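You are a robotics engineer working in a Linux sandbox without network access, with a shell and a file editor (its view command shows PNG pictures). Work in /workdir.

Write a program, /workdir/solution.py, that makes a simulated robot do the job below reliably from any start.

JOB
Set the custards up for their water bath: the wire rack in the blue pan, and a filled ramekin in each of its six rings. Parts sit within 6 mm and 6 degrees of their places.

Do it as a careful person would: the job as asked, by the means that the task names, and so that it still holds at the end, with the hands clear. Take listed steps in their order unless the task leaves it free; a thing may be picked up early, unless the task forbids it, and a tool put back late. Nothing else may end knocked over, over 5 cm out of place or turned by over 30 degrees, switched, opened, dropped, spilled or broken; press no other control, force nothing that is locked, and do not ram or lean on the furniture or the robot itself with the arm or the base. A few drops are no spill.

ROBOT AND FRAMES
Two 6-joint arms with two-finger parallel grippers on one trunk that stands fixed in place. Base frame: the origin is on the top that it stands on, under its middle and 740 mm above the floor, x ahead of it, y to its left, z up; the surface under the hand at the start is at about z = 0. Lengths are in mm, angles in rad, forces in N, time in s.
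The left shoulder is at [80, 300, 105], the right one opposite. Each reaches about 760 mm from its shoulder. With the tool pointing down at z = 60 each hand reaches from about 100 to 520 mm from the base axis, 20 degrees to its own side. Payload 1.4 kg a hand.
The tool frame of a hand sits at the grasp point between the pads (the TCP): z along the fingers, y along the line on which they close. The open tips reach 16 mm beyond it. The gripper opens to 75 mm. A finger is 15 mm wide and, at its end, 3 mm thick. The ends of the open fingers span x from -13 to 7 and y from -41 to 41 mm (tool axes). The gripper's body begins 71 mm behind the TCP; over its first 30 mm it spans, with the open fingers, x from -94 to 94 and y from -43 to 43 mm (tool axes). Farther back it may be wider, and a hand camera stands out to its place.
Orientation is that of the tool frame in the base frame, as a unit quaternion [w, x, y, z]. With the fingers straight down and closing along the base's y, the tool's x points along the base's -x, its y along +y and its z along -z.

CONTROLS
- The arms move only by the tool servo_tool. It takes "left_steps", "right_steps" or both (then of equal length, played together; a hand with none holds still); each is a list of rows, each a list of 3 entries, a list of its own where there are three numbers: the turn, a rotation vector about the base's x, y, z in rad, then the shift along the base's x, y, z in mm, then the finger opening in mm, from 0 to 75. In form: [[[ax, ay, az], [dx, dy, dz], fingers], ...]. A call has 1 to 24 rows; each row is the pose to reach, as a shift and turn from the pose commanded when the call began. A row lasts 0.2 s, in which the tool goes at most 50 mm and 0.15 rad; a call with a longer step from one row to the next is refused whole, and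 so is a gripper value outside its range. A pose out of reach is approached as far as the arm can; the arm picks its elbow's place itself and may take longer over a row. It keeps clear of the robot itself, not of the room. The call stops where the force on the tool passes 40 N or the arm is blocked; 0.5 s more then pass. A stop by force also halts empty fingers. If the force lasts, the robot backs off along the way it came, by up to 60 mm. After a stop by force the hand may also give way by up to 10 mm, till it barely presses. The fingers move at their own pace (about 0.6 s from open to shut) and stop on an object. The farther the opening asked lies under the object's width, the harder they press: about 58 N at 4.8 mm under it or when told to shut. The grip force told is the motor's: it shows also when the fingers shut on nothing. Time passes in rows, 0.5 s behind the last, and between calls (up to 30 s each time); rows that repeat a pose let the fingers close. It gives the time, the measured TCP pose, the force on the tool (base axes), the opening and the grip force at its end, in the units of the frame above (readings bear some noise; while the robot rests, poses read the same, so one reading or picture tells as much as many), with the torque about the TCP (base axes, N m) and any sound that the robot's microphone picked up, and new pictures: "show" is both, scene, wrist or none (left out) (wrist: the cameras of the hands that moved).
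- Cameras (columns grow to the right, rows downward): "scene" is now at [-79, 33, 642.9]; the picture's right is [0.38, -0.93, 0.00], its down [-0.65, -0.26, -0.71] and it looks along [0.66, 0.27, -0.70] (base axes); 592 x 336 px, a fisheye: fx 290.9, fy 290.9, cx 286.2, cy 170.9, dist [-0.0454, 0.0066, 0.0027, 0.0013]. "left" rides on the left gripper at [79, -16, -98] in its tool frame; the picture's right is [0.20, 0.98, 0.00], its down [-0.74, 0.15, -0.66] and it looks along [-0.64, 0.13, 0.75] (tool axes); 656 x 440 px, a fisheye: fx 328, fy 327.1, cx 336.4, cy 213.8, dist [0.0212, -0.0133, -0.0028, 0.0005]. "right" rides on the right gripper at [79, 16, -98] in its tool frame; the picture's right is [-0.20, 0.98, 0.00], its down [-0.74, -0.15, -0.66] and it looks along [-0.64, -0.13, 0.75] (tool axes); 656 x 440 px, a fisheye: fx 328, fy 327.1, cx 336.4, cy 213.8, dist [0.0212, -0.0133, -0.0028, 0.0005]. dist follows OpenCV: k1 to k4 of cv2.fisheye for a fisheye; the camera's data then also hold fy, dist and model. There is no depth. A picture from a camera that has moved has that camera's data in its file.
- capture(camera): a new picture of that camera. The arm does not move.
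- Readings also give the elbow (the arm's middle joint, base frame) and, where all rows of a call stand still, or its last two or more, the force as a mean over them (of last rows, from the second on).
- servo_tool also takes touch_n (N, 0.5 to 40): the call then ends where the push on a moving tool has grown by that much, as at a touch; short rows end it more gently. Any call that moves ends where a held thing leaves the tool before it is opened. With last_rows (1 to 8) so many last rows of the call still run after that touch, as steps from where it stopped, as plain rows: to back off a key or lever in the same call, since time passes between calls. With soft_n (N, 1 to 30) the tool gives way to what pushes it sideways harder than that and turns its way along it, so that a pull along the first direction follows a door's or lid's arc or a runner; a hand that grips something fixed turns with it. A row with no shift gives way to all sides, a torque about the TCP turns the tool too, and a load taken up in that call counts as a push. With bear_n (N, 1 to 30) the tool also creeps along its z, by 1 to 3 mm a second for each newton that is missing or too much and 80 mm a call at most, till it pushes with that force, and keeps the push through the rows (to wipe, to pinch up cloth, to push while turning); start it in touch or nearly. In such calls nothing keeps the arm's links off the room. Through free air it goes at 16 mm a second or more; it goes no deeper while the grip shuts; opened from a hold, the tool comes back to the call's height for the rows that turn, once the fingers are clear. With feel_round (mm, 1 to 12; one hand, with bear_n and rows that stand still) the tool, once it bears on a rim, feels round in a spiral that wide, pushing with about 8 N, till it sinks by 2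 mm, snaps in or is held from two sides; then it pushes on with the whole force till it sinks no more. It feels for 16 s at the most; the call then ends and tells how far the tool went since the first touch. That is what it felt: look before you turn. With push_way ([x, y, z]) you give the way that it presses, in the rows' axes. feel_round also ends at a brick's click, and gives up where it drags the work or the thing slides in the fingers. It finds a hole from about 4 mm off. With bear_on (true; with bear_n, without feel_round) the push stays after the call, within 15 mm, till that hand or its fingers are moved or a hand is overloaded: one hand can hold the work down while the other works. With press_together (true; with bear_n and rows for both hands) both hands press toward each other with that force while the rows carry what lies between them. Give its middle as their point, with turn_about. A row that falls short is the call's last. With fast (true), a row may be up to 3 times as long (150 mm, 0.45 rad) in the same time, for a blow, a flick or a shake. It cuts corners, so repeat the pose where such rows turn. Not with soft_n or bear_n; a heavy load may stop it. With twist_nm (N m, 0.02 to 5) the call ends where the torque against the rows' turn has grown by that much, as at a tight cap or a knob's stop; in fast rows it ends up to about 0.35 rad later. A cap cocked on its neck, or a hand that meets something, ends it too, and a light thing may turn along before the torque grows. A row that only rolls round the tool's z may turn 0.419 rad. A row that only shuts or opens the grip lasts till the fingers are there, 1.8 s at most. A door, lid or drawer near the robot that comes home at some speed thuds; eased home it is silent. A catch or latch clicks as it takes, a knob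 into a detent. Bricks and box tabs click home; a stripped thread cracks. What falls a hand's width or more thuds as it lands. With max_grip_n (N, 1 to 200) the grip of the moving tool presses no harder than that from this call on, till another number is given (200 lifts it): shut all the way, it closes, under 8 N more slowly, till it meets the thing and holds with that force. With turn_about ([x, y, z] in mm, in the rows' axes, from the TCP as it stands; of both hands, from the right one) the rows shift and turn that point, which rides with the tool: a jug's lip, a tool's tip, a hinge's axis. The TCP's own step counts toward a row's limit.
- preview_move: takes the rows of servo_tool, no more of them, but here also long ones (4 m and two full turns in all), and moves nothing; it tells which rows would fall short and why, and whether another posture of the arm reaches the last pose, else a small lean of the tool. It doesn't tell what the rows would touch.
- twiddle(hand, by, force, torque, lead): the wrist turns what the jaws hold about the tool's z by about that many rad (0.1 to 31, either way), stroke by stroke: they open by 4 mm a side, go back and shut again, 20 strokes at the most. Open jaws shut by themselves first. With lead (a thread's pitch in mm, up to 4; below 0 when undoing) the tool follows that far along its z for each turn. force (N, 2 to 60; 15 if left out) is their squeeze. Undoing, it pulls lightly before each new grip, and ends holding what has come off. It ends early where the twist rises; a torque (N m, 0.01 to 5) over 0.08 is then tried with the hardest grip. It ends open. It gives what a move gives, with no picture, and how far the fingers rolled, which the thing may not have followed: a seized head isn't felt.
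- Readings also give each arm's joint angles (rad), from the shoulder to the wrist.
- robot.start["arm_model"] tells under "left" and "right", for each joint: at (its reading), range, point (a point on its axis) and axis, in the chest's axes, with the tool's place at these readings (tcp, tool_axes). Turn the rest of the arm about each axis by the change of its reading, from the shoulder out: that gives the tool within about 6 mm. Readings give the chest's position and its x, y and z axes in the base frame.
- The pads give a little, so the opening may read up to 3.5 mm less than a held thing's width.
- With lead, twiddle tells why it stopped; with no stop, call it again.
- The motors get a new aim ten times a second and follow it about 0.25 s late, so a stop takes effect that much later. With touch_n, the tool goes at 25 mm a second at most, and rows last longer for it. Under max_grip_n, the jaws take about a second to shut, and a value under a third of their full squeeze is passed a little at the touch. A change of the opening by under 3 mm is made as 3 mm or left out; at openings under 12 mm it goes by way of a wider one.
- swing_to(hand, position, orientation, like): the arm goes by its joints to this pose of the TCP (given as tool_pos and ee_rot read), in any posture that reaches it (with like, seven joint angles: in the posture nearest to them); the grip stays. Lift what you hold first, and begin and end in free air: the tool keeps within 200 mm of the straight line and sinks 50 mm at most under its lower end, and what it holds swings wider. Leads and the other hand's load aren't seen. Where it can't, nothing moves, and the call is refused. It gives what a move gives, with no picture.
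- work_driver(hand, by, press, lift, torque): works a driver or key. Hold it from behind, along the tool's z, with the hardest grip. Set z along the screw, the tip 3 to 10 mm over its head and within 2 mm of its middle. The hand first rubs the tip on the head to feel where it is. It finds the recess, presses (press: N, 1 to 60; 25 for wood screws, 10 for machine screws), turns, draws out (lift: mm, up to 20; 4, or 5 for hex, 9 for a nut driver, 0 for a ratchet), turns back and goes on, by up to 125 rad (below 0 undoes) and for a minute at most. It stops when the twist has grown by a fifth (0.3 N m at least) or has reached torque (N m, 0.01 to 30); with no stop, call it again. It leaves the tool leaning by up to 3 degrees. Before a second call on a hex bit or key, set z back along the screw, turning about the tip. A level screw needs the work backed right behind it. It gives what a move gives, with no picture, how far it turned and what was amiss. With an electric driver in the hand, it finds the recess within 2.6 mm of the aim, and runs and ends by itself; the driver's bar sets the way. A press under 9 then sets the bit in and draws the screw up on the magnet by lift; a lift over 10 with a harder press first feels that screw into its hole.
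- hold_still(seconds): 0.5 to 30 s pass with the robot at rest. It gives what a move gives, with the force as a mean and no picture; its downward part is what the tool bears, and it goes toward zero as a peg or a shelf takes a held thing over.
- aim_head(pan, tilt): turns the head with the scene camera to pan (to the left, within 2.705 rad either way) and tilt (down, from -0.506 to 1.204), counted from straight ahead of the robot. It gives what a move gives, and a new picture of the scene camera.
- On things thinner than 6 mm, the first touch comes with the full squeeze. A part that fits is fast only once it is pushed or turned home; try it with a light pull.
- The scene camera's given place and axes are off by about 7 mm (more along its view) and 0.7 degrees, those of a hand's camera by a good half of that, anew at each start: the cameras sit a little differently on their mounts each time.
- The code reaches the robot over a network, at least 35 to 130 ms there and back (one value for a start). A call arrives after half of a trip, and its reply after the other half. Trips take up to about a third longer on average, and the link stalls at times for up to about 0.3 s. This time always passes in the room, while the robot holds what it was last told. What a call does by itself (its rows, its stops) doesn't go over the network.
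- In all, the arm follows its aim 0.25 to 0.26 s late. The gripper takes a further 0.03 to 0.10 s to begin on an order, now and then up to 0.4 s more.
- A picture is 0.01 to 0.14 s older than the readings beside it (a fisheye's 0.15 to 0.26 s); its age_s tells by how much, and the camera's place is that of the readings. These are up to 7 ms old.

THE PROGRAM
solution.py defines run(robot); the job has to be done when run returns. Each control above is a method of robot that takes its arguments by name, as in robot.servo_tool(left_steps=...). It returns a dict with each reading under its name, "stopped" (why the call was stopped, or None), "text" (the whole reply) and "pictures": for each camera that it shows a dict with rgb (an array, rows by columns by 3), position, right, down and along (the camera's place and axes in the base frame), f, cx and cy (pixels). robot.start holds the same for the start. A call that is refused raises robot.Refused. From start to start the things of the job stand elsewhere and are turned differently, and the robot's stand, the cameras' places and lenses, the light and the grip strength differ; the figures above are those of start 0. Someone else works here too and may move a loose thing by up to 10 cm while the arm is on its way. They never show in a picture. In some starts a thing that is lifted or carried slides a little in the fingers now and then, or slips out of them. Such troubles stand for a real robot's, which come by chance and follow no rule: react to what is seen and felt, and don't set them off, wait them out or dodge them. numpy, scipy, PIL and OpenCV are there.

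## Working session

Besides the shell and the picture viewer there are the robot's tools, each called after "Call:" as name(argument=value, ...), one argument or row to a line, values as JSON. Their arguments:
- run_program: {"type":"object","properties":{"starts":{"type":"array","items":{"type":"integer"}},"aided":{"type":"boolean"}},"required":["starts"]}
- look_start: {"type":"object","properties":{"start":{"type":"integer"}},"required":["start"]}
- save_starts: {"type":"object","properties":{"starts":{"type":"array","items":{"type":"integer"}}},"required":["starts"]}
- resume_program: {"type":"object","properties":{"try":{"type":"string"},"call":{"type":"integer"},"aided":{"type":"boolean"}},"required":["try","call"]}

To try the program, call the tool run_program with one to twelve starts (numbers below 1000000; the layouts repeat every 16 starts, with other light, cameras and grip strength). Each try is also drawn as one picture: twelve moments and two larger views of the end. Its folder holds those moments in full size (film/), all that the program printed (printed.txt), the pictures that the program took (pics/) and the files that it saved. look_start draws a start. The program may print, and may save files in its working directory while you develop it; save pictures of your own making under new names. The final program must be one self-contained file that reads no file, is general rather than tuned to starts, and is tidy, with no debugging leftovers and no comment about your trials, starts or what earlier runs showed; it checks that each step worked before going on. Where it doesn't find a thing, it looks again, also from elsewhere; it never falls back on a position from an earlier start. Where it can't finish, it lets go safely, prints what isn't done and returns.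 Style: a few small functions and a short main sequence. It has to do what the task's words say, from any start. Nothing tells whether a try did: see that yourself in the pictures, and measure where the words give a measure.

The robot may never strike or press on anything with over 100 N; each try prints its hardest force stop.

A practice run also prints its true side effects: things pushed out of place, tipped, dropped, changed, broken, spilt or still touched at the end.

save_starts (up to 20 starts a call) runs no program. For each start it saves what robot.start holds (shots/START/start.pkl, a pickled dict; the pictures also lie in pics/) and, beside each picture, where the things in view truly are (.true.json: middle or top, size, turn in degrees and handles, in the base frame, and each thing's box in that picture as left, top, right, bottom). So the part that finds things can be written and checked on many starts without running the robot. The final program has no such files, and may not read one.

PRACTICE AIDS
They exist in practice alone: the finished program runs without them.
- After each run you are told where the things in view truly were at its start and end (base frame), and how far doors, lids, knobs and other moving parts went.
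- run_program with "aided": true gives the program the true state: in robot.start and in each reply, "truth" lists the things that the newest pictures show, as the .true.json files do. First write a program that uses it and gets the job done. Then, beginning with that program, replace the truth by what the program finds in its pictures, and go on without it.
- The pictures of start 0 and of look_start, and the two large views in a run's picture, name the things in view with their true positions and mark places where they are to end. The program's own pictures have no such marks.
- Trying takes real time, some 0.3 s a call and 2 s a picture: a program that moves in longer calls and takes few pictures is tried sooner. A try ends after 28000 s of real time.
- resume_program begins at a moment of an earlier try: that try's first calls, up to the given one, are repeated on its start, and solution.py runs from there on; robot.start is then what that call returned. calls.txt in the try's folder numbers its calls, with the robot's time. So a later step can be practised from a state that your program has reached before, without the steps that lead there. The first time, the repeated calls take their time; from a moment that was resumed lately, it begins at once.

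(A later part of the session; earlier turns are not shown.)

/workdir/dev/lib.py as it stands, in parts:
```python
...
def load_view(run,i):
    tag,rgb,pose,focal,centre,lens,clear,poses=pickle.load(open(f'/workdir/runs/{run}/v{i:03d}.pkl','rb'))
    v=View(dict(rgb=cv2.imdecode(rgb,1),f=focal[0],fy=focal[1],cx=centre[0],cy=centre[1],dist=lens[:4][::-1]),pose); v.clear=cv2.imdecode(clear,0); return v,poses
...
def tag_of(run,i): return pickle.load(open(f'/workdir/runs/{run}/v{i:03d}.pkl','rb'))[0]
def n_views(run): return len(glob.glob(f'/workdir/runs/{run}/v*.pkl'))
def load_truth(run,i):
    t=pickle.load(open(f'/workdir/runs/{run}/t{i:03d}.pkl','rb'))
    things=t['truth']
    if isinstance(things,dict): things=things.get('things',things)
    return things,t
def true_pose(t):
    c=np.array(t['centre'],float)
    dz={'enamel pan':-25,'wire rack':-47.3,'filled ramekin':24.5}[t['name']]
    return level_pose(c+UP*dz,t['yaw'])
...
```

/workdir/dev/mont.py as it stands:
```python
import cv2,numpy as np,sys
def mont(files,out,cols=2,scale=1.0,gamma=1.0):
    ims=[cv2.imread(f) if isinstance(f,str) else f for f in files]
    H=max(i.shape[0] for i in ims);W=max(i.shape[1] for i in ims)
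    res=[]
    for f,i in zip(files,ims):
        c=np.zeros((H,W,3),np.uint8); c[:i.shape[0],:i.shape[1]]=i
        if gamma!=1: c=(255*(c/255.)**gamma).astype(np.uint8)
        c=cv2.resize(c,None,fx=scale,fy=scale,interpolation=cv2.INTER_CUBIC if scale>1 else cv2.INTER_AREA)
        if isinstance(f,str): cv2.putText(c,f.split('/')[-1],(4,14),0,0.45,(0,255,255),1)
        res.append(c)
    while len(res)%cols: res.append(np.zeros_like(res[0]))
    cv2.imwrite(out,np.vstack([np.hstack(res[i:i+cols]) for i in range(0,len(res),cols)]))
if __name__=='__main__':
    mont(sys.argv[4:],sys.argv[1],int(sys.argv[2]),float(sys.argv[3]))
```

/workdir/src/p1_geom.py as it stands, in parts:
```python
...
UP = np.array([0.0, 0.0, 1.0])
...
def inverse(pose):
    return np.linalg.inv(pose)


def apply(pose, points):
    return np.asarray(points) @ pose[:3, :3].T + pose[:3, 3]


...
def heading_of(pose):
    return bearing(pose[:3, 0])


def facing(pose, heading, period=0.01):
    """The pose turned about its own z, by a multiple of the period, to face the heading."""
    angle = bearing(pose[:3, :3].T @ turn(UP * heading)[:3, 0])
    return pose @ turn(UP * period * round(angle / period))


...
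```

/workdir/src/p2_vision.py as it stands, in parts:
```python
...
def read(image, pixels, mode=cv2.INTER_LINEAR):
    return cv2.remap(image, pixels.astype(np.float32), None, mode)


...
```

```bash
cd /workdir && cat src/p3_arm.py
```

```text
# ---------------------------------------------------------------- the arms

JOINTS = [0, 1, 3, 4, 5, 6]
POINTING_DOWN = turn([0, 180, 0])
MM_PER_DEGREE = np.array([3, 3, 3, 1, 1, 1])

# A thing seen in the tool frame, the true height of its origin if known, and whether
# it is the thing of the sighting before.
Sighting = namedtuple("Sighting", "joints pose height again")


class Arm:
    """One arm, its camera, and a running estimate of how far its joints' readings are off."""

    def __init__(self, robot, side):
        self.robot, self.side, self.reading = robot, side, robot.start
        model, chest = robot.start["arm_model"][side], robot.start["chest position"]
        self.rest, self.limits = (np.degrees(model[key])[JOINTS] for key in ("at", "range"))
        self.axes = unit(np.array(model["axis"])[JOINTS])
        self.points = np.array(model["point"])[JOINTS] + chest
        self.rest_tool = frame(np.add(model["tcp"], chest), model["tool_axes"])
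        self.base = shift(self.points[0] * [1, 1, 0])
        self.errors = np.zeros(9)
        self.sightings = []
        self.opening = min(self.width, 75.0)
        self.held = np.eye(4)    # pose of what the hand holds, in the tool frame
        self.trail = []          # poses that it was taken to since it was grasped
        self.mount = self.measure_mount(robot.start["pictures"][side])

    @property
    def joints(self):
        return np.degrees(self.reading[self.side + "_joint angles"])[JOINTS]

    @property
    def width(self):
        return self.reading[self.side + "_grip_width"]

    @property
    def holds(self):
        return self.opening == 0 and self.width > 1.5

    @property
    def tool(self):
        return self.true_tool(self.joints, self.errors)

    @property
    def load(self):
        """The pose of what the hand holds; of the tool, if it holds nothing."""
        return self.tool @ self.held

    def bearing_to(self, pose):
        return bearing(pose[:3, 3] - self.base[:3, 3])

    def chain(self, joints):
        """The tool's pose at these joint angles, and how it changes with each of them."""
        pose, points, axes = np.eye(4), [], []
        for point, axis, angle in zip(self.points, self.axes, joints - self.rest):
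            points.append(apply(pose, point))
            axes.append(pose[:3, :3] @ axis)
            link = turn(axis * angle)
            link[:3, 3] = point - link[:3, :3] @ point
            pose = pose @ link
        pose = pose @ self.rest_tool
        return pose, np.hstack([axes, np.radians(np.cross(axes, pose[:3, 3] - points))]).T

    def true_tool(self, joints, errors):
        return shift(errors[6:]) @ self.chain(joints + errors[:6])[0]

    def solve(self, pose, joints=None, margin=0.5):
        """Joint readings that bring the tool to the pose or near it, and the miss that is left."""
        if joints is None:
            joints = self.rest + np.eye(6)[0] * self.axes[0, 2] * self.bearing_to(pose)
        low, high = self.limits[:, 0] + margin, self.limits[:, 1] - margin
        for _ in range(25):
            reached, slope = self.chain(joints + self.errors[:6])
            miss = step_between(shift(self.errors[6:]) @ reached, pose) * MM_PER_DEGREE
            if np.linalg.norm(miss) < 0.05:
                break
            slope, damping = slope * MM_PER_DEGREE[:, None], 0.01 + 0.02 * np.linalg.norm(miss)
            for _ in range(2):
                step = np.linalg.solve(slope.T @ slope + damping * np.eye(6), slope.T @ miss)
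                slope[:, np.where(step < 0, joints <= low, joints >= high)] = 0
            joints = np.clip(joints + step * min(1, 30 / (np.abs(step).max() + 1e-9)), low, high)
        return joints, np.linalg.norm(miss)

    def reaches(self, pose, margin=3.0):
        return self.solve(pose, margin=margin)[1] < 0.5

    def measure_mount(self, picture):
        """The camera's pose in the tool frame, from where its picture shows the fingers."""
        view = View(picture)
        guesses = [shift(along * view.pose[:3, 2]) @ self.tool for along in (-12, -4, 4, 12)]
        fingers = best_fit(view, lambda eye: finger_outline(self.width), guesses, (0.3, 0.3, 15, 15), 4)
        return inverse(fingers.pose if fingers.match > 0.5 else self.tool) @ view.pose

    def look(self):
        picture = self.robot.capture(camera=self.side)["pictures"][self.side]
        view = View(picture, self.tool @ self.mount)
        hide_fingers(view, self.tool, self.width)
        return view

    def learn(self, pose, height, again):
        """Refine the joints' errors from a level thing just seen; gives its corrected pose."""
        seen = inverse(self.tool) @ pose
        self.sightings = self.sightings[-29:] + [Sighting(self.joints, seen, height, again)]

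        def misfit(errors):
            poses = [self.true_tool(s.joints, errors) @ s.pose for s in self.sightings]
            terms = [errors[:6] / [1.5, 1.5, 1.5, 3, 3, 3],
                     (self.true_tool(self.rest, errors) - self.rest_tool)[:3, 3] / 5]
            for s, now, before in zip(self.sightings, poses, poses[:1] + poses):
                terms.append(np.r_[np.degrees(now[:2, 2]) / 0.6, (now[2, 3] - s.height) / 2])
                if s.again:
                    terms.append(step_between(before, now)[2:5] / [0.6, 2.5, 2.5])
            return np.concatenate(terms)

        self.errors = least_squares(misfit, self.errors, loss="soft_l1", max_nfev=15).x
        note("learn", self.side, self.errors, p6(self.tool @ seen))  # dev
        return self.tool @ seen

    def play(self, path):
        """Drive through these joint readings, a row each."""
        poses = [self.chain(joints)[0] for joints in [self.joints, *path]]
        for first in range(0, len(path), 24):
            steps = [step_between(poses[first], pose) for pose in poses[first + 1:first + 25]]
            rows = [[np.radians(s[:3]).tolist(), s[3:].tolist(), self.opening] for s in steps]
            self.reading = self.robot.servo_tool(**{self.side + "_steps": rows})
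            if self.reading["stopped"]:
                raise Trouble(self.reading["stopped"])

    def move(self, pose, pace=25.0):
        """Take the load straight to the pose, by at most pace mm a row."""
        start = self.load
        self.trail.append(start)
        step = step_between(start, pose)
        length = max(np.linalg.norm(step[3:]), np.linalg.norm(step[:3]) * 6)
        path = [self.joints]
        for share in eased(length / pace):
            path.append(self.solve(nudged(start, step * share) @ inverse(self.held), path[-1])[0])
        self.play(path[1:])

    def settle(self, pose, pace=15.0, within=2.0):
        """Move to the pose, then take up what the soft joints leave over."""
        self.move(pose, pace)
        for _ in range(3):
            miss = step_between(self.load, pose)
            if np.linalg.norm(miss * [2, 2, 2, 1, 1, 1]) < within:
                break
            self.move(nudged(self.load, 0.7 * miss))

    def swing(self, pose):
        """Take the empty hand to the pose by turning the joints evenly."""
        start, end = self.joints, self.solve(pose)[0]
        probe = [self.chain(joints)[0] for joints in np.linspace(start, end, 9)]
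        steps = np.array([step_between(a, b) for a, b in zip(probe, probe[1:])])
        rows = 8 * max(np.linalg.norm(steps[:, :3], axis=1).max() / 7.5, np.linalg.norm(steps[:, 3:], axis=1).max() / 44)
        self.play([start + (end - start) * share for share in eased(rows)])

    def set_fingers(self, opening):
        self.opening, self.held, self.trail = opening, np.eye(4), []
        self.play([self.joints] * 4)


def eased(rows):
    """Shares of a way, a row each, that start and end gently and never step over 1 / rows."""
    count = int(np.ceil(rows)) + 2
    steps = np.minimum(np.minimum(np.arange(count), np.arange(count)[::-1]) + 1, 3.0)
    return np.r_[np.cumsum(steps) / steps.sum(), 1.0]
```

```bash
cd /workdir && cat src/p4_task.py
```

```text
# ---------------------------------------------------------------- moving about

TRAVEL_Z = 150.0                 # of the empty hand
LOW_Z, HIGH_Z = 126.0, 158.0     # of a carried ramekin's rim: over the others, over the rack's handles
RACK_Z = 80.0                    # of the carried rack's feet
RING_OPENING, WALL_OPENING = 46.0, 22.0


def hand_pose(position, heading, lean):
    """The tool pointing down, its fingers leaning towards the heading."""
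    return level_pose(position, heading) @ turn([0, -lean, 0]) @ POINTING_DOWN


def around(arm, heading, radius, height=0.0):
    return arm.base @ turn(UP * heading) @ shift([radius, 0, height])


def rise(arm):
    """Take the empty hand straight up, leaning it outwards as far as the reach demands."""
    if arm.tool[2, 3] < TRAVEL_Z - 10:
        above = shift(UP * (TRAVEL_Z - arm.tool[2, 3])) @ arm.tool
        across = turn(UP * arm.bearing_to(above))[:3, 1]
        poses = [nudged(above, np.r_[-lean * across, 0, 0, 0]) for lean in range(0, 45, 4)]
        arm.move(next(filter(arm.reaches, poses), above), 30)


def park(arm):
    heading = 45 if arm.side == "left" else -30
    pose = hand_pose(around(arm, heading, 260, TRAVEL_Z)[:3, 3], heading, 10)
    if gap(arm.tool, pose) > 15:
        rise(arm)
        arm.swing(pose)


def look_down_on(arm, target, swivel=0, back=20):
    """A picture of the target from the height of travel."""
    for extra, lean in product((0, 40, -40, 70, -70), range(5, 50, 5)):
        heading = arm.bearing_to(target) + swivel + extra
        spot = level_pose(target[:3, 3], heading) @ shift([-back - 2 * lean, 0, 0])
        spot = around(arm, arm.bearing_to(spot), max(gap(spot, arm.base), 175), TRAVEL_Z)
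        pose = hand_pose(spot[:3, 3], heading, lean)
        right, down, ahead = apply(inverse(pose @ arm.mount), target[:3, 3])
        if abs(right) < 0.7 * ahead and down > -0.45 * ahead and arm.reaches(pose):
            rise(arm)
            arm.swing(pose)
            return arm.look()
    raise Trouble("a thing lies out of reach")


def grasp(arm, thing, pose, grip, opening):
    """Bring the open fingers to the grip, a tool pose in the thing's frame, and shut them."""
    arm.set_fingers(opening)
    for height, pace in ((40, 25), (4, 12)):
        arm.move(pose @ shift(UP * height) @ grip, pace)
        seen = locate(arm.look(), thing, pose)
        if gap(seen, pose) > 25:
            raise Trouble(f"the {thing.name} has been moved")
        pose = seen
    arm.settle(pose @ grip)
    arm.set_fingers(0)
    if not arm.holds:
        raise Trouble(f"the fingers missed the {thing.name}")
    arm.held = inverse(arm.tool) @ pose


def carry(arm, thing, pose, pace=25.0, within=np.inf):
    """Take what the hand holds to the pose and see how it sits in the fingers; gives the picture."""
    arm.settle(pose, pace, within)
    view = arm.look()
    if not arm.holds:
        raise Trouble(f"the {thing.name} slipped out of the fingers")
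    arm.held = inverse(arm.tool) @ locate(view, thing, arm.load)
    return view


def lower(arm, pose):
    """Ease the load down to the pose or till it rests, which the arm shows by lagging; gives the height left."""
    over, lag = arm.load[2, 3] - pose[2, 3], 0.0
    while over > 0.5 and lag < 10:
        step = min(max(over / 2, 5), 10)
        arm.move(shift(UP * (over - step)) @ pose)
        over, before = arm.load[2, 3] - pose[2, 3], over
        lag += step - (before - over)
    return over


def let_go(arm, opening):
    arm.set_fingers(opening)
    arm.move(shift(UP * 30) @ arm.tool, 12)
    rise(arm)


def free_hand(arm):
    """Put back what the hand still holds, along the way it came, and lift the hand clear."""
    if arm.holds:
        origin, *way = arm.trail or [arm.load]
        for pose in reversed(way):
            if gap(pose, arm.load) > 10 or pose[2, 3] > arm.load[2, 3] + 10:
                arm.move(pose, 20)
        lower(arm, shift(UP * -10) @ origin)
        let_go(arm, arm.width + 18)
    arm.held = np.eye(4)
    rise(arm)


# ---------------------------------------------------------------- what is known of the table

class Job:
    def __init__(self, robot):
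        self.robot, self.left, self.right = robot, Arm(robot, "left"), Arm(robot, "right")
        self.pan = self.rack = None
        self.setbacks = 0   # in the step at hand
        self.seated = {}    # number of a ring: pose of its ramekin in the rack's frame
        self.loose = []     # poses of the other ramekins

    @property
    def bath(self):
        """The rack as it looks in the pan, with the ramekins set so far."""
        return RACK._replace(outline=partial(bath_outline, list(self.seated.values())), may_tilt=False)

    def seat(self, ring):
        return self.rack @ shift(RINGS[ring] + UP * SEAT_Z)

    def find_bath(self, view):
        self.rack = locate(view, self.bath, self.rack, 130)
        self.pan = shift(UP * -PAN_FLOOR) @ self.rack

    def clearance(self, points):
        """Least distance from the points to the pan, the handles, the leaflet, the ramekins and the arms' feet."""
        x, y, z = apply(inverse(self.pan), points).T
        gaps = [np.maximum(np.abs(box_distance(x, y, PAN_X, PAN_Y) + 3.5) - 3.5, z - PAN_H),
                np.maximum(box_distance(np.abs(x) - HANDLE_X, y, 6.5, 36), z - HANDLE_Z - 10),
                np.maximum(PAN_Y + 15 + 0.4 * z - y, np.abs(x) - 225)]
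        posts = [(cup, RIM_R) for cup in self.loose + [self.rack @ cup for cup in self.seated.values()]]
        for post, radius in posts + [(arm.base @ shift(UP * 200), 70) for arm in (self.left, self.right)]:
            x, y, z = apply(inverse(post), points).T
            gaps.append(np.maximum(np.hypot(x, y) - radius, z))
        return np.min(gaps)


def table_views(job):
    """Pictures of the table: from the head with the arms out of the way, then from the hands."""
    park(job.left)
    park(job.right)
    for pan, tilt in ((0.0, 0.9), (-0.5, 0.9), (0.55, 0.85), (0.0, 1.15)):
        yield View(job.robot.aim_head(pan=pan, tilt=tilt)["pictures"]["scene"])
    for arm, inwards in ((job.left, -1), (job.right, 1)):
        for heading, radius in product((-20, 20, 60), (400, 220)):
            yield look_down_on(arm, around(arm, inwards * heading, radius))
        park(arm)


def look_into_pan(job):
    return look_down_on(job.left, job.pan, heading_of(job.pan) + 90 - job.left.bearing_to(job.pan), 45)


def find_pan(job):
    for view in table_views(job):
        found = best_fit(view, pan_outline, candidates(view, PAN, np.array([350.0, 150, 0]), 350, 5), (0.3, 5, 20, 1))
        snap("head pan", view, [(pan_outline, found.pose)]); note("head pan", found.match, int(found.count), p6(found.pose))  # dev
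        if found.match > 0.7 and found.count > 80:
            return levelled(facing(found.pose, -90, 180), 0)
    raise Trouble("cannot find the pan")


def find_rack(job):
    arm = job.left
    spots = [around(arm, heading, 400) for heading in (40, 70, 5, -30, -60)]
    for spot in spots if job.rack is None else [job.rack] + spots:
        view = look_down_on(arm, spot)
        found = best_fit(view, rack_outline, candidates(view, RACK, spot[:3, 3] * [1, 1, 0], 200, 7), LOOSE)
        snap("find rack", view, [(rack_outline, found.pose)]); note("find rack", found.match, int(found.count), p6(found.pose))  # dev
        if found.match > 0.7 and found.count > 200:
            return found.pose
    raise Trouble("cannot find the rack")


def calibrate(arm, thing, pose, height):
    """Learn the arm's errors from several views of a level thing; gives the thing's pose."""
    for count, (swivel, aside) in enumerate(((25, 50), (0, -60), (-35, 10))):
        target = level_pose(pose[:3, 3], arm.bearing_to(pose)) @ shift([0, aside, 0])
        seen = locate(look_down_on(arm, target, swivel, 40), thing, pose, 60, LOOSE)
        pose = arm.learn(seen, height, count > 0)
    return pose


def find_ramekins(job):
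    """Note the ramekins that are not in their rings, the nearest to the left arm first; gives the picture."""
    seats = [job.seat(ring) for ring in job.seated]
    for view in table_views(job):
        cups = ramekins_in(view, np.array([350.0, 50]), 480, 20, AFAR)
        job.loose = sorted((cup for cup in cups if all(gap(cup, seat) > 50 for seat in seats)),
                           key=partial(gap, job.left.base))
        if job.loose:
            return view
    raise Trouble("cannot find another ramekin")


def free_spot(job, view):
    """A plain, free patch of the table that both arms reach with ease."""
    colour, handy = cv2.blur(view.blue, (5, 5)), shift([170, 10, 0])

    def cost(spot):
        disc = apply(spot, np.vstack([circle(radius, UP, 16)[0] for radius in (30, 60)]))
        return (gap(spot, handy) + 400 * np.ptp(read(colour, view.pixels(disc)[None]))
                + 5 * max(0, 90 - job.clearance(spot[None, :3, 3])))

    return shift(UP * CUP_H) @ min((shift([x, y, 0]) for x in range(140, 330, 15) for y in range(-110, 140, 15)), key=cost)


# ---------------------------------------------------------------- the rack

def ring_pinch(lean):
    """Fingers inside the two middle rings, both edges of each finger on the wire."""
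    return hand_pose(UP * RING_Z, 0, lean) @ shift([7.5, 0, 4.5])


def pick_rack(job):
    arm = job.left
    rack = facing(job.rack, arm.bearing_to(job.rack) - 25 if gap(job.rack, job.pan) > 100 else -90, 180)
    for height, lean in product((RACK_Z, 50, 25), (8, 12, 16, 21)):
        if arm.reaches(levelled(rack, height) @ ring_pinch(lean)):
            break
    else:
        raise Trouble("the rack is out of reach")
    grasp(arm, RACK, rack, ring_pinch(lean), RING_OPENING)
    if gap(rack, job.pan) < 30:
        # Seen together with the pan, and now again from this posture, the rack shows how far the two views differ.
        job.pan = shift(arm.load[:3, 3] - rack[:3, 3]) @ job.pan
    carry(arm, RACK, levelled(arm.load, height), 15)


def set_in_pan(job):
    arm, rack = job.left, job.left.load
    if abs(heading_of(rack) - heading_of(job.pan)) > 20:
        # The rack is turned well short of the leaflet; the wrist allows the last of the turn only near the pan.
        aside = job.pan @ shift([-125, -55, RACK_Z])
        spot = shift([min(rack[0, 3], aside[0, 3]), rack[1, 3], RACK_Z])
        arm.move(spot @ turn(UP * heading_of(rack)))
        carry(arm, RACK, spot @ turn(UP * max(heading_of(aside), arm.bearing_to(spot) - 105)))
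        carry(arm, RACK, aside)
    carry(arm, RACK, levelled(job.pan, RACK_Z))
    for height in (62, 38):
        view = carry(arm, RACK, levelled(job.pan, job.pan[2, 3] + height), 12, 2)
        hide_rack(view, arm.load)
        pan = fit(view, pan_outline, job.pan, (0.7, 2, 4, 2), 6)
        snap("pan", view, [(pan_outline, pan.pose)]); note("HOVER pan", pan.match, int(pan.count), p6(pan.pose), step_between(job.pan, pan.pose))  # dev
        if pan.match < 0.6 or gap(pan.pose, job.pan) > 10:
            raise Trouble("the pan is not where it was seen")
        job.pan = pan.pose
    place = levelled(job.pan, job.pan[2, 3] + PAN_FLOOR)
    arm.settle(shift(UP * 28) @ place, 10, 1.5)
    if lower(arm, shift(UP * -2) @ place) > 12:
        raise Trouble("the rack has caught on the pan's rim")
    job.rack = arm.load
    let_go(arm, RING_OPENING)


def rack_in_place(job):
    """Whether the rack lies flat in the middle of the pan."""
    view = look_into_pan(job)
    job.rack = facing(locate(view, job.bath._replace(may_tilt=True), job.rack, 130), heading_of(job.pan), 180)
    pan = best_fit(view, pan_outline, around_guess(job.rack @ shift(UP * -PAN_FLOOR), 4), FLAT, 5)
    miss = step_between(pan.pose, job.rack)
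    note("RACK MISS", pan.match, miss, tilt_of(job.rack), job.rack[2, 3])  # dev
    flat = tilt_of(job.rack) < 3.5 and abs(job.rack[2, 3] - PAN_FLOOR) < 10
    return flat and pan.match > 0.7 and abs(miss[2]) < 3 and np.hypot(*miss[3:5]) < min(3 + job.setbacks / 2, 5)


def set_rack(job):
    job.pan = find_pan(job)
    job.rack = find_rack(job)
    if not job.left.sightings:
        job.rack = calibrate(job.left, RACK, job.rack, 0)
    if gap(job.rack, job.pan) > 30 or not rack_in_place(job):
        job.pan = locate(look_into_pan(job), PAN, job.pan, 130, LEVEL)
        pick_rack(job)
        set_in_pan(job)
        if not rack_in_place(job):
            raise Trouble("the rack does not sit in the middle of the pan")
    job.rack = calibrate(job.left, job.bath, job.rack, PAN_FLOOR)


# ---------------------------------------------------------------- the ramekins

HAND = np.vstack([finger_points(corners, side, WALL_OPENING) for side in (-1, 1) for corners in (
    polyline([(7, 2.5, 16), (8, 7, -12), (8.5, 18, -40)], 8)[0], polyline([(-5, 2.5, 16), (-24, 7, -10), (-46, 18, -42)], 8)[0])]
    + list(product((-48, 14, 55, 94), (-40, 0, 40), (-75, -100))))


def wall_pinch(side, lean):
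    """Fingers flat on the wall at the ramekin's left or right side, their tips above the custard."""
    return shift([0, side * (RIM_R - 2.6), -4.5]) @ turn([-side * TAPER, 0, 0]) @ hand_pose([0, 0, 0], 0, lean) @ shift([1.5, 0, -11])


def way_out(job, arm, cup):
    """Where a ramekin is lifted to, and from there the nearest place at which the arm moves freely."""
    heading = arm.bearing_to(cup)
    inner = around(arm, heading, np.clip(gap(cup, arm.base) - 90, 260, 380), HIGH_Z)
    foot = np.linspace(cup[:3, 3], inner[:3, 3], 10) * [1, 1, 0] + UP * (HANDLE_Z - 5)
    x, y, _ = apply(inverse(job.pan), foot).T
    by_handle = box_distance(np.abs(x) - HANDLE_X, y, 6.5, 36).min() < RIM_R + 25
    return levelled(cup, HIGH_Z if by_handle else LOW_Z), inner


def best_posture(job, arm, cup, grip):
    """The cost of working on a ramekin at this pose with this grip, and its frame turned to suit best."""
    options = []
    for swivel in range(-90, 91, 15):
        pose = facing(cup, arm.bearing_to(cup) + swivel)
        options.append((abs(swivel) / 8 + 3 * max(0, 12 - job.clearance(apply(pose @ grip, HAND))), pose))
    for cost, pose in sorted(options, key=lambda option: option[0]):
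        if all(arm.reaches(stop @ grip) for stop in (way_out(job, arm, pose)[0], pose @ shift(UP * 30), pose)):
            return cost, pose
    return np.inf, cup


def best_pinch(job, arm, cup, goal):
    """The grip that suits both the ramekin and its goal best, and the ramekin's frame for it."""
    best = (np.inf, None, None)
    for lean, side in product((12, 17, 22, 27, 32, 37), (-1, 1)):
        if lean < best[0]:
            grip = wall_pinch(side, lean)
            cost, pose = best_posture(job, arm, cup, grip)
            cost += lean + best_posture(job, arm, goal, grip)[0] if cost < np.inf else 0
            if cost < best[0]:
                best = (cost, grip, pose)
                note("   pinch", side, lean, cost, heading_of(pose) - arm.bearing_to(pose))  # dev
    if best[1] is None:
        raise Trouble("a ramekin is out of reach")
    return best[1:]


def pick_ramekin(job, arm, cup, goal):
    """Take up the loose ramekin nearest to that pose; gives where it stood."""
    seats = [job.seat(ring) for ring in job.seated]
    seen = ramekins_in(look_down_on(arm, cup), cup[:3, 3], 170, 8, LOOSE)
    seen = sorted((other for other in seen if all(gap(other, seat) > 40 for seat in seats)), key=partial(gap, cup))
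    if not seen or gap(seen[0], cup) > 60:
        raise Trouble("a ramekin is not where it was seen")
    job.loose = seen[1:] + [other for other in job.loose if all(gap(other, known) > 55 for known in seen + [cup])]
    grip, cup = best_pinch(job, arm, seen[0], goal)
    grasp(arm, RAMEKIN, cup, grip, WALL_OPENING + 6)
    above, inner = way_out(job, arm, cup)
    carry(arm, RAMEKIN, shift(UP * 25) @ cup, 8)
    arm.move(shift(UP * 4) @ above, 15)
    carry(arm, RAMEKIN, inner, 20)
    return cup


def set_on_table(job, arm, spot):
    spot = best_posture(job, arm, spot, inverse(arm.held))[1]
    above, inner = way_out(job, arm, spot)
    arm.move(inner)
    carry(arm, RAMEKIN, above, 20)
    carry(arm, RAMEKIN, shift(UP * 22) @ spot, 15)
    lower(arm, shift(UP * -8) @ spot)
    cup = arm.load
    let_go(arm, WALL_OPENING)
    return cup


def sight_ring(job, pose, pace, within=np.inf):
    """Carry the ramekin to the pose, and find the rack anew in the same picture."""
    view = carry(job.left, RAMEKIN, pose, pace, within)
    hide_ramekin(view, job.left.load)
    job.find_bath(view)


def set_in_ring(job, ring):
    arm = job.left
    sight_ring(job, way_out(job, arm, job.seat(ring))[1], 25)
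    seat = best_posture(job, arm, job.seat(ring), inverse(arm.held))[1]
    sight_ring(job, way_out(job, arm, seat)[0], 20, 3)
    for _ in range(3):
        for height in (45, 27):
            sight_ring(job, shift(UP * height) @ facing(job.seat(ring), heading_of(seat)), 12, 2)
        seat = facing(job.seat(ring), heading_of(seat))
        arm.settle(shift(UP * 24) @ seat, within=1.5)
        over = lower(arm, shift(UP * -2) @ seat)
        note("OVER", over, step_between(seat, arm.load))  # dev
        if over < 12:
            return let_go(arm, WALL_OPENING)
    raise Trouble("a ramekin has caught on its ring")


def inspect_ring(job, ring):
    """Note whether a ramekin sits right in the ring; gives one that is in the ring's way instead, if any."""
    job.seated.pop(ring, None)
    view = look_down_on(job.left, job.seat(ring), (0, -25, 25)[job.setbacks % 3], 10)
    job.find_bath(view)
    seat = job.seat(ring)
    cup = fit(view, partial(ramekin_outline, in_ring=True), seat, CLOSE, 4)
    placed = inverse(seat) @ cup.pose
    snap("seated", view, [(partial(ramekin_outline, in_ring=True), cup.pose)]); note("RING", ring, cup.match, int(cup.count), placed[:3, 3], tilt_of(placed))  # dev
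    if cup.match > 0.78 and tilt_of(placed) < 4 and np.linalg.norm(placed[:3, 3]) < 4.5:
        job.seated[ring] = inverse(job.rack) @ cup.pose
        return None
    for cup in ramekins_in(view, seat[:3, 3], 100, 5, LOOSE):
        if gap(cup, seat) < 85:
            return cup
    bare = fit(view, partial(empty_ring_outline, ring, job.seated.values()), job.rack, FIXED, 1)
    note("BARE", ring, bare.match, int(bare.count))  # dev
    if bare.match < 0.55 or bare.count < 12:
        raise Trouble(f"cannot tell whether ring {ring + 1} is empty")
    return None


def fetch_ramekin(job):
    """The pose of a ramekin that the left arm can take; one that is too far is first brought nearer."""
    view = find_ramekins(job)
    cup = job.loose[job.setbacks // 3 % len(job.loose)]
    if gap(cup, job.left.base) > 460:
        arm = min(job.left, job.right, key=lambda arm: gap(cup, arm.base))
        if not arm.sightings:
            park(job.left)
            calibrate(arm, job.bath, job.rack, PAN_FLOOR)
        spot = free_spot(job, view)
        note("RELAY", arm.side, p6(cup), p6(spot))  # dev
        pick_ramekin(job, arm, cup, spot)
        cup = set_on_table(job, arm, spot)
    park(job.right)
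    return cup


def fill_ring(job, ring):
    astray = inspect_ring(job, ring)
    if ring not in job.seated:
        cup = fetch_ramekin(job) if astray is None else astray
        note("FILL", ring, p6(cup))  # dev
        pick_ramekin(job, job.left, cup, job.seat(ring))
        set_in_ring(job, ring)
        inspect_ring(job, ring)
    if ring not in job.seated:
        raise Trouble(f"the ramekin does not sit right in ring {ring + 1}")


# ---------------------------------------------------------------- the job

def persist(job, step, *arguments):
    """Try a step till it works, freeing the hands after each setback; gives whether it did."""
    for job.setbacks in range(8):
        try:
            for arm in (job.left, job.right):
                free_hand(arm)
            step(job, *arguments)
            return True
        except (Trouble, job.robot.Refused) as trouble:
            print("Setback:", trouble)
            note("SETBACK", job.left.reading["time_s"], trouble)  # dev
    return False


def stand_clear(job):
    park(job.left)
    park(job.right)


def run(robot):
    job = Job(robot)
    if persist(job, set_rack):
        for ring in range(6):
            persist(job, fill_ring, ring)
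        for ring in list(job.seated):
            persist(job, fill_ring, ring)
        empty = [ring + 1 for ring in range(6) if ring not in job.seated]
        print(f"Not done: no ramekin sits in rings {empty}." if empty else "The rack and all six ramekins are set.")
    else:
        print("Not done: the rack is not in the pan, and no ramekin is set.")
    persist(job, stand_clear)
```

```bash
cd /workdir && cat dev/lib.py && cat dev/tail.py && cat dev/score.py && cat dev/v.py && cat dev/t36.py && ls runs | tail -20 && ls
```

```text
import sys,pickle,json,glob
sys.path.insert(0,'/workdir/dev')
for f in sorted(glob.glob('/workdir/src/p*.py')): exec(compile(open(f).read(),f,'exec'))
from mont import mont
np.set_printoptions(suppress=True,linewidth=200,precision=2)
def read_pose(st,h):
    q=st[h+'_ee_rot']; P=shift(st[h+'_tool_pos']); P[:3,:3]=Rotation.from_quat([*q[1:],q[0]]).as_matrix(); return P
def overlay(view,items,sc=1,mask=True):
    im=(255*(view.rgb[:,:,::-1]/255)**.75).astype(np.uint8)
    if mask: im[view.clear==0]//=2
    im=cv2.resize(im,None,fx=sc,fy=sc,interpolation=cv2.INTER_CUBIC)
    for outline,pose,*col in items:
        for p in outline(apply(inverse(pose),view.eye)):
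            for u in (view.pixels(apply(pose,p.points))+.5)*sc-.5: cv2.circle(im,(int(round(u[0])),int(round(u[1]))),1,col[0] if col else (0,255,0) if p.probe is not custard_probe else (255,0,0),-1)
    return im
def truth0(s):
    th={}
    for c in ['scene','left','right']:
        for t in json.load(open(f'/workdir/shots/{s}/pics/000_{c}.true.json'))['things']: th[(t['name'],tuple(t['centre']))]=t
    return list(th.values())

def note(*a): print(*[round(float(x),2) if isinstance(x,(float,np.floating)) else x for x in a])
def snap(*a): pass
def p6(P): return np.r_[P[:3,3],np.degrees(P[:2,2]),bearing(P[:3,0])]
def load_view(run,i):
    tag,rgb,pose,focal,centre,lens,clear,poses=pickle.load(open(f'/workdir/runs/{run}/v{i:03d}.pkl','rb'))
    v=View(dict(rgb=cv2.imdecode(rgb,1),f=focal[0],fy=focal[1],cx=centre[0],cy=centre[1],dist=lens[:4][::-1]),pose); v.clear=cv2.imdecode(clear,0); return v,poses
import os
def tag_of(run,i): return pickle.load(open(f'/workdir/runs/{run}/v{i:03d}.pkl','rb'))[0]
def n_views(run): return len(glob.glob(f'/workdir/runs/{run}/v*.pkl'))
def load_truth(run,i):
    t=pickle.load(open(f'/workdir/runs/{run}/t{i:03d}.pkl','rb'))
    things=t['truth']
    if isinstance(things,dict): things=things.get('things',things)
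    return things,t
def true_pose(t):
    c=np.array(t['centre'],float)
    dz={'enamel pan':-25,'wire rack':-47.3,'filled ramekin':24.5}[t['name']]
    return level_pose(c+UP*dz,t['yaw'])
class FakeRobot:
    def __init__(self,s): self.start=pickle.load(open(f'/workdir/shots/{s%16}/start.pkl','rb'))
def arm_at(run,i,side):
    s=int(run.split('start')[1]); arm=Arm(FakeRobot(s),side); th,t=load_truth(run,i)
    tool,held,mount,width,joints,errors=t['arms'][side]
    arm.held,arm.mount,arm.errors=held,mount,errors; arm.reading=dict(arm.reading)
    j=np.zeros(7); j[JOINTS]=np.radians(joints); arm.reading[side+'_joint angles']=j; arm.reading[side+'_grip_width']=width
    return arm


import pickle as _pk
np.set_printoptions(suppress=True, linewidth=200, precision=1)
_LOG = open("log.txt", "w"); _N = [0]; _VIEWS = []
def note(*a):
    print(*[round(float(x), 2) if isinstance(x, (float, np.floating)) else x for x in a], file=_LOG, flush=True)
def p6(P):
    return np.r_[P[:3, 3], np.degrees(P[:2, 2]), bearing(P[:3, 0])]
def snap(tag, view, items=()):
    im = (255 * (view.rgb[:, :, ::-1] / 255) ** .75).astype(np.uint8)
    im[view.clear == 0] = im[view.clear == 0] * .6
    for outline, pose in items:
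        for p in outline(apply(inverse(pose), view.eye)):
            if len(p.points):
                for u in view.pixels(apply(pose, p.points)):
                    if np.abs(u).max() < 2000: cv2.circle(im, (int(round(u[0])), int(round(u[1]))), 1, (0, 255, 0), -1)
    cv2.putText(im, f"{_N[0]} {tag}", (4, 14), 0, .5, (0, 255, 255), 1)
    cv2.imwrite(f"v{_N[0]:03d}.jpg", im, [1, 85]); note("  snap", _N[0], tag)
    _pk.dump((tag, cv2.imencode(".png", view.rgb)[1], view.pose, view.focal, view.centre, view.lens, cv2.imencode(".png", view.clear)[1], [p for o, p in items]), open(f"v{_N[0]:03d}.pkl", "wb"))
    _pk.dump(_TRUTH[0], open(f"t{_N[0]:03d}.pkl", "wb"))
    _N[0] += 1
_play = Arm.play
def _logged_play(self, path):
    try: _play(self, path)
    finally:
        r = self.reading
        extra = [l[:160] for l in r["text"].split("\n") if any(w in l for w in ("reach", "sound", "heard", "slip", "meet", "thud"))]
        note("    .", self.side[0], "t", r["time_s"], "n", len(path), "at", self.load[:3, 3], "miss", step_between(self.chain(path[-1])[0], self.chain(self.joints)[0]), "F", r[self.side + "_contact_force"], "w", self.width, r["stopped"] or "", extra or "")
Arm.play = _logged_play

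_TRUTH = [None]
class _Spy:
    def __init__(self, robot): self._r = robot
    def __getattr__(self, name):
        thing = getattr(self._r, name)
        if name not in ("capture", "aim_head"): return thing
        def call(**k):
            r = thing(**k); _TRUTH[0] = dict(truth=r.get("truth"), arms={a.side: (a.tool, a.held, a.mount, a.width, a.joints, a.errors) for a in _ARMS}, camera=k.get("camera", "scene")); return r
        return call
_ARMS = []
_init = Arm.__init__
def _spied_init(self, robot, side): _init(self, robot, side); _ARMS.append(self)
Arm.__init__ = _spied_init
_SETBACKS = [0]; _MAX_SETBACKS = 7
_note = note
def note(*a):
    _note(*a)
    if a and isinstance(a[0], str) and a[0] == "SETBACK":
        _SETBACKS[0] += 1
        if _SETBACKS[0] >= _MAX_SETBACKS: raise SystemExit("too many setbacks")
_run = run
def run(robot): _run(_Spy(robot))
import sys,re,glob,os,numpy as np,pickle
# summary of a run from its log
for run in sorted(sum([glob.glob(f'/workdir/runs/{a}*') for a in sys.argv[1:]],[])):
    L=open(run+'/log.txt').read().split('\n')
    print('==',os.path.basename(run))
    for l in L:
        if re.match(r'SETB|RACK MISS',l): print('  ',l[:150])
    print('   OVER',[l.split()[1] for l in L if l.startswith('OVER')])
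import sys; sys.path.insert(0,'/workdir/dev')
from mont import *
run,cols,scale=sys.argv[1],int(sys.argv[2]),float(sys.argv[3])
mont([cv2.imread(f'/workdir/runs/{run}/v{int(i):03d}.jpg') for i in sys.argv[4:]],'/workdir/pics/a.png',cols,scale)
exec(open('/workdir/dev/lib.py').read())
note=lambda *a:None
np.set_printoptions(precision=1)
res={}
for run in sys.argv[1:]:
    for i in range(n_views(run)-1):
        if tag_of(run,i)=='ramekin' and tag_of(run,i+1)=='rack':
            v,(C,)=load_view(run,i); v,(R,)=load_view(run,i+1); th,t=load_truth(run,i)
            if C[2,3]>115: continue
            Rt=facing([true_pose(x) for x in th if x['name']=='wire rack'][0],heading_of(R),180)
            cups=[true_pose(x) for x in th if x['name']=='filled ramekin']
            ct=min([x for x in th if x['name']=='filled ramekin'],key=lambda x:np.linalg.norm(true_pose(x)[:3,3]-C[:3,3]))
            seats=[shift(r+UP*SEAT_Z) for r in RINGS]
            full=[s for s in seats if any(np.linalg.norm((inverse(Rt)@c)[:3,3]-s[:3,3])<8 for c in cups)]
            true=apply(inverse(Rt),np.array(ct['centre'],float))
            g=nudged(R,np.r_[0.3,-0.3,0.3,1.5,-1.5,1])
            for k,o in (('run',None),('nominal',partial(bath_outline,full)),('wires',partial(wires_in_sight,full))):
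                f=Fit(R,1,0) if o is None else max((fit(v,o,g,CLOSE,s) for s in (3,10)),key=merit)
                res.setdefault((k,len(full)>2),[]).append(np.r_[apply(inverse(f.pose)@C,-UP*24.5)-true,f.match*10,f.count])
for k,r in sorted(res.items()):
    r=np.array(r); print(k,len(r),'mean',r.mean(0),'sd',r.std(0)[:3],'max',np.abs(r).max(0)[:3],'min',r.min(0)[3:])
011_start4
011_start5
012_start3
013_start0
013_start3
013_start4
014_start4
015_start4
016_start1
016_start4
016_start6
017_start1
017_start4
017_start6
018_start0
018_start2
018_start3
018_start5
018_start6
018_start7
dev
pics
runs
shots
solution.py
src
start0
tab.py
```

```bash
cd /workdir && cat > dev/t37.py <<'E'
exec(open('/workdir/dev/lib.py').read())
note=lambda *a:None
np.set_printoptions(precision=1)
for run in sys.argv[1:]:
    for i in range(n_views(run)-1):
        if tag_of(run,i)=='ramekin' and tag_of(run,i+1)=='rack':
            v,(C,)=load_view(run,i); v,(R,)=load_view(run,i+1); th,t=load_truth(run,i)
            if C[2,3]>115: continue
            Rt=facing([true_pose(x) for x in th if x['name']=='wire rack'][0],heading_of(R),180)
            ct=min([x for x in th if x['name']=='filled ramekin'],key=lambda x:np.linalg.norm(true_pose(x)[:3,3]-C[:3,3]))
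            true=apply(inverse(Rt),np.array(ct['centre'],float))
            e=apply(inverse(R)@C,-UP*24.5)-true
            if np.abs(e[:2]).max()>2.5: print(run,i,e,true)
E
OMP_NUM_THREADS=1 python3 dev/t37.py 018_start0 018_start3 018_start5 018_start6 018_start7
```

```text
018_start3 119 [ 13.7 -10.1   3. ] [ 140.3 -194.    20.3]
018_start3 172 [ 2.  -3.9 -9.4] [448.5 122.4  44.3]
018_start3 195 [ 3.1  0.  -2.3] [ 154.9 -178.5   36.3]
018_start3 247 [ 3.   0.5 -1.7] [105.9  53.3  79.3]
```

```bash
cd /workdir && grep -n "SETBACK\|snap\|search\|^rack\|learn" runs/018_start2/log.txt | tail -40; grep -n "head pan" runs/018_start5/log.txt
```

```text
305:   search rack 0.28 176 -> 0.38 225
306:  snap 72 rack
307:rack 0.38 225 [395.6 173.9   7.4  -0.2  -4.5 -75.7] d [  5.1  -0.4  12.2  27.9 -60.6   4. ]
308:SETBACK 280.7 cannot see the rack
310:  snap 73 rack
311:rack 0.92 502 [366.6 237.    4.9   0.4   0.6 -87.8] d [ 0.1  0.7  0.2 -1.   2.5  1.5]
312:  snap 74 seated
315:  snap 75 cups
325:  snap 76 cups
327:   search rack 0.25 158 -> 0.45 293
328:  snap 77 rack
329:rack 0.45 293 [384.1 300.9   8.   -1.9  -5.2 -82.5] d [ 5.7 -2.5  5.1 17.5 63.9  3.1]
330:SETBACK 295.9 cannot see the rack
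332:  snap 78 rack
333:rack 0.93 442 [367.  236.6   3.9   0.4   0.4 -87.9] d [ 0.2 -0.  -0.2  0.4 -0.4 -1. ]
334:  snap 79 seated
337:  snap 80 cups
347:  snap 81 cups
349:   search rack 0.28 172 -> 0.34 199
350:  snap 82 rack
351:rack 0.28 172 [367.2 236.7   2.9   1.9   1.1 -86.7] d [-0.8  1.4  1.2  0.2  0.1 -1. ]
352:SETBACK 321.4 cannot see the rack
354:  snap 83 rack
355:rack 0.94 559 [368.4 234.6   4.5  -0.4   0.8 -88. ] d [-0.4 -0.8 -0.   1.3 -2.1  0.7]
356:  snap 84 seated
359:  snap 85 cups
369:  snap 86 cups
372:   search rack 0.28 174 -> 0.36 211
373:  snap 87 rack
374:rack 0.28 174 [370.4 229.8   1.5   0.5   3.1 -87.2] d [-2.3  0.9  0.7  2.1 -4.7 -3. ]
375:SETBACK 356.9 cannot see the rack
377:  snap 88 rack
378:rack 0.94 526 [369.3 238.6   4.   -0.2  -0.4 -88.1] d [ 1.2  0.2 -0.2  1.   4.1 -0.5]
379:  snap 89 seated
382:  snap 90 cups
392:  snap 91 cups
395:   search rack 0.27 169 -> 0.44 286
396:  snap 92 rack
397:rack 0.44 286 [384.7 300.4   7.8  -2.   -5.1 -82.5] d [ 4.6 -2.1  5.5 15.4 61.8  3.8]
398:SETBACK 383.1 cannot see the rack
5:  snap 0 head pan
6:head pan 0.79 80 [320.7 278.2  -0.   -0.    0.    0.4]
77:  snap 17 head pan
78:head pan 0.74 149 [389.3 226.2  -0.4   0.2   0.1 -88.3]
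103:  snap 23 head pan
104:head pan 0.85 171 [389.  234.5  -0.6   0.2   0.1 -88.2]
```

```bash
cd /workdir && cat dev/t31.py; cat dev/t26.py
```

```text
exec(open('/workdir/dev/lib.py').read())
note=lambda *a:None
np.set_printoptions(precision=1)
for run in ('016_start4','016_start1','015_start4','013_start0','013_start3'):
    L=open(f'runs/{run}/log.txt').read().split('\n')
    for k,l in enumerate(L):
        if l.startswith('RACK MISS'):
            i=int([x for x in L[:k] if x.startswith('  snap')][-1].split()[1])
            v,p=load_view(run,i); rack=p[0]
            pan=best_fit(v,pan_outline,around_guess(rack@shift(UP*-PAN_FLOOR),4),FLAT,5)
            free=best_fit(v,pan_outline,around_guess(levelled(rack,0),8),LEVEL,8)
            cand=best_fit(v,pan_outline,candidates(v,PAN,rack[:3,3]*[1,1,0]+[40,40,0],130,5),LEVEL)
            print(run,i,round(pan.match,2),int(pan.count),step_between(pan.pose,rack)[2:],'free',round(free.match,2),step_between(free.pose,rack)[2:],'cand',round(cand.match,2),step_between(cand.pose,rack)[3:])
for s in range(16):
    st=pickle.load(open(f'shots/{s}/start.pkl','rb')); v=View(st['pictures']['scene'])
    f=best_fit(v,pan_outline,candidates(v,PAN,np.array([350.0, 150, 0]), 350, 5), (0.3, 5, 20, 1))
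    t=[true_pose(t) for t in truth0(s) if t['name']=='enamel pan'][0]
    print(s,round(f.match,2),int(f.count),step_between(t,facing(f.pose,-90,180))[2:])
exec(open('/workdir/dev/lib.py').read())
import time
log=[]
note=lambda *a:log.append(a)
np.set_printoptions(precision=1)
for s in map(int,sys.argv[1:]):
    st=pickle.load(open(f'shots/{s}/start.pkl','rb'))
    v=View(st['pictures']['scene']); t0=time.time(); log.clear()
    cups=ramekins_in(v,np.array([350.,50]),480,20,AFAR)
    tr=[t for t in truth0(s) if t['name']=='filled ramekin']
    T=[true_pose(t) for t in tr]
    out=[]
    for t,p in zip(tr,T):
        c=min(cups,key=partial(gap,p)); px=v.pixels(p[:3,3])
        out.append(f"{gap(c,p):.0f}" if gap(c,p)<45 else f"MISS{p[:2,3]}px{px.round()}tilt{t['tilt']}")
    false=[(a[1].round(2),a[2],a[3][:3]) for a in log if min(np.linalg.norm(a[3][:2]-p[:2,3]) for p in T)>45]
    good=[f"{a[1]:.2f}/{a[2]}" for a in log if min(np.linalg.norm(a[3][:2]-p[:2,3]) for p in T)<45]
    print(s,round(time.time()-t0,1),out,good,'FALSE',false)
```

```bash
cd /workdir && python3 dev/v.py 018_start5 2 1 0 17 && cp pics/a.png pics/b.png && python3 dev/v.py 018_start2 2 1 72 82
```

```text
(no output)
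```

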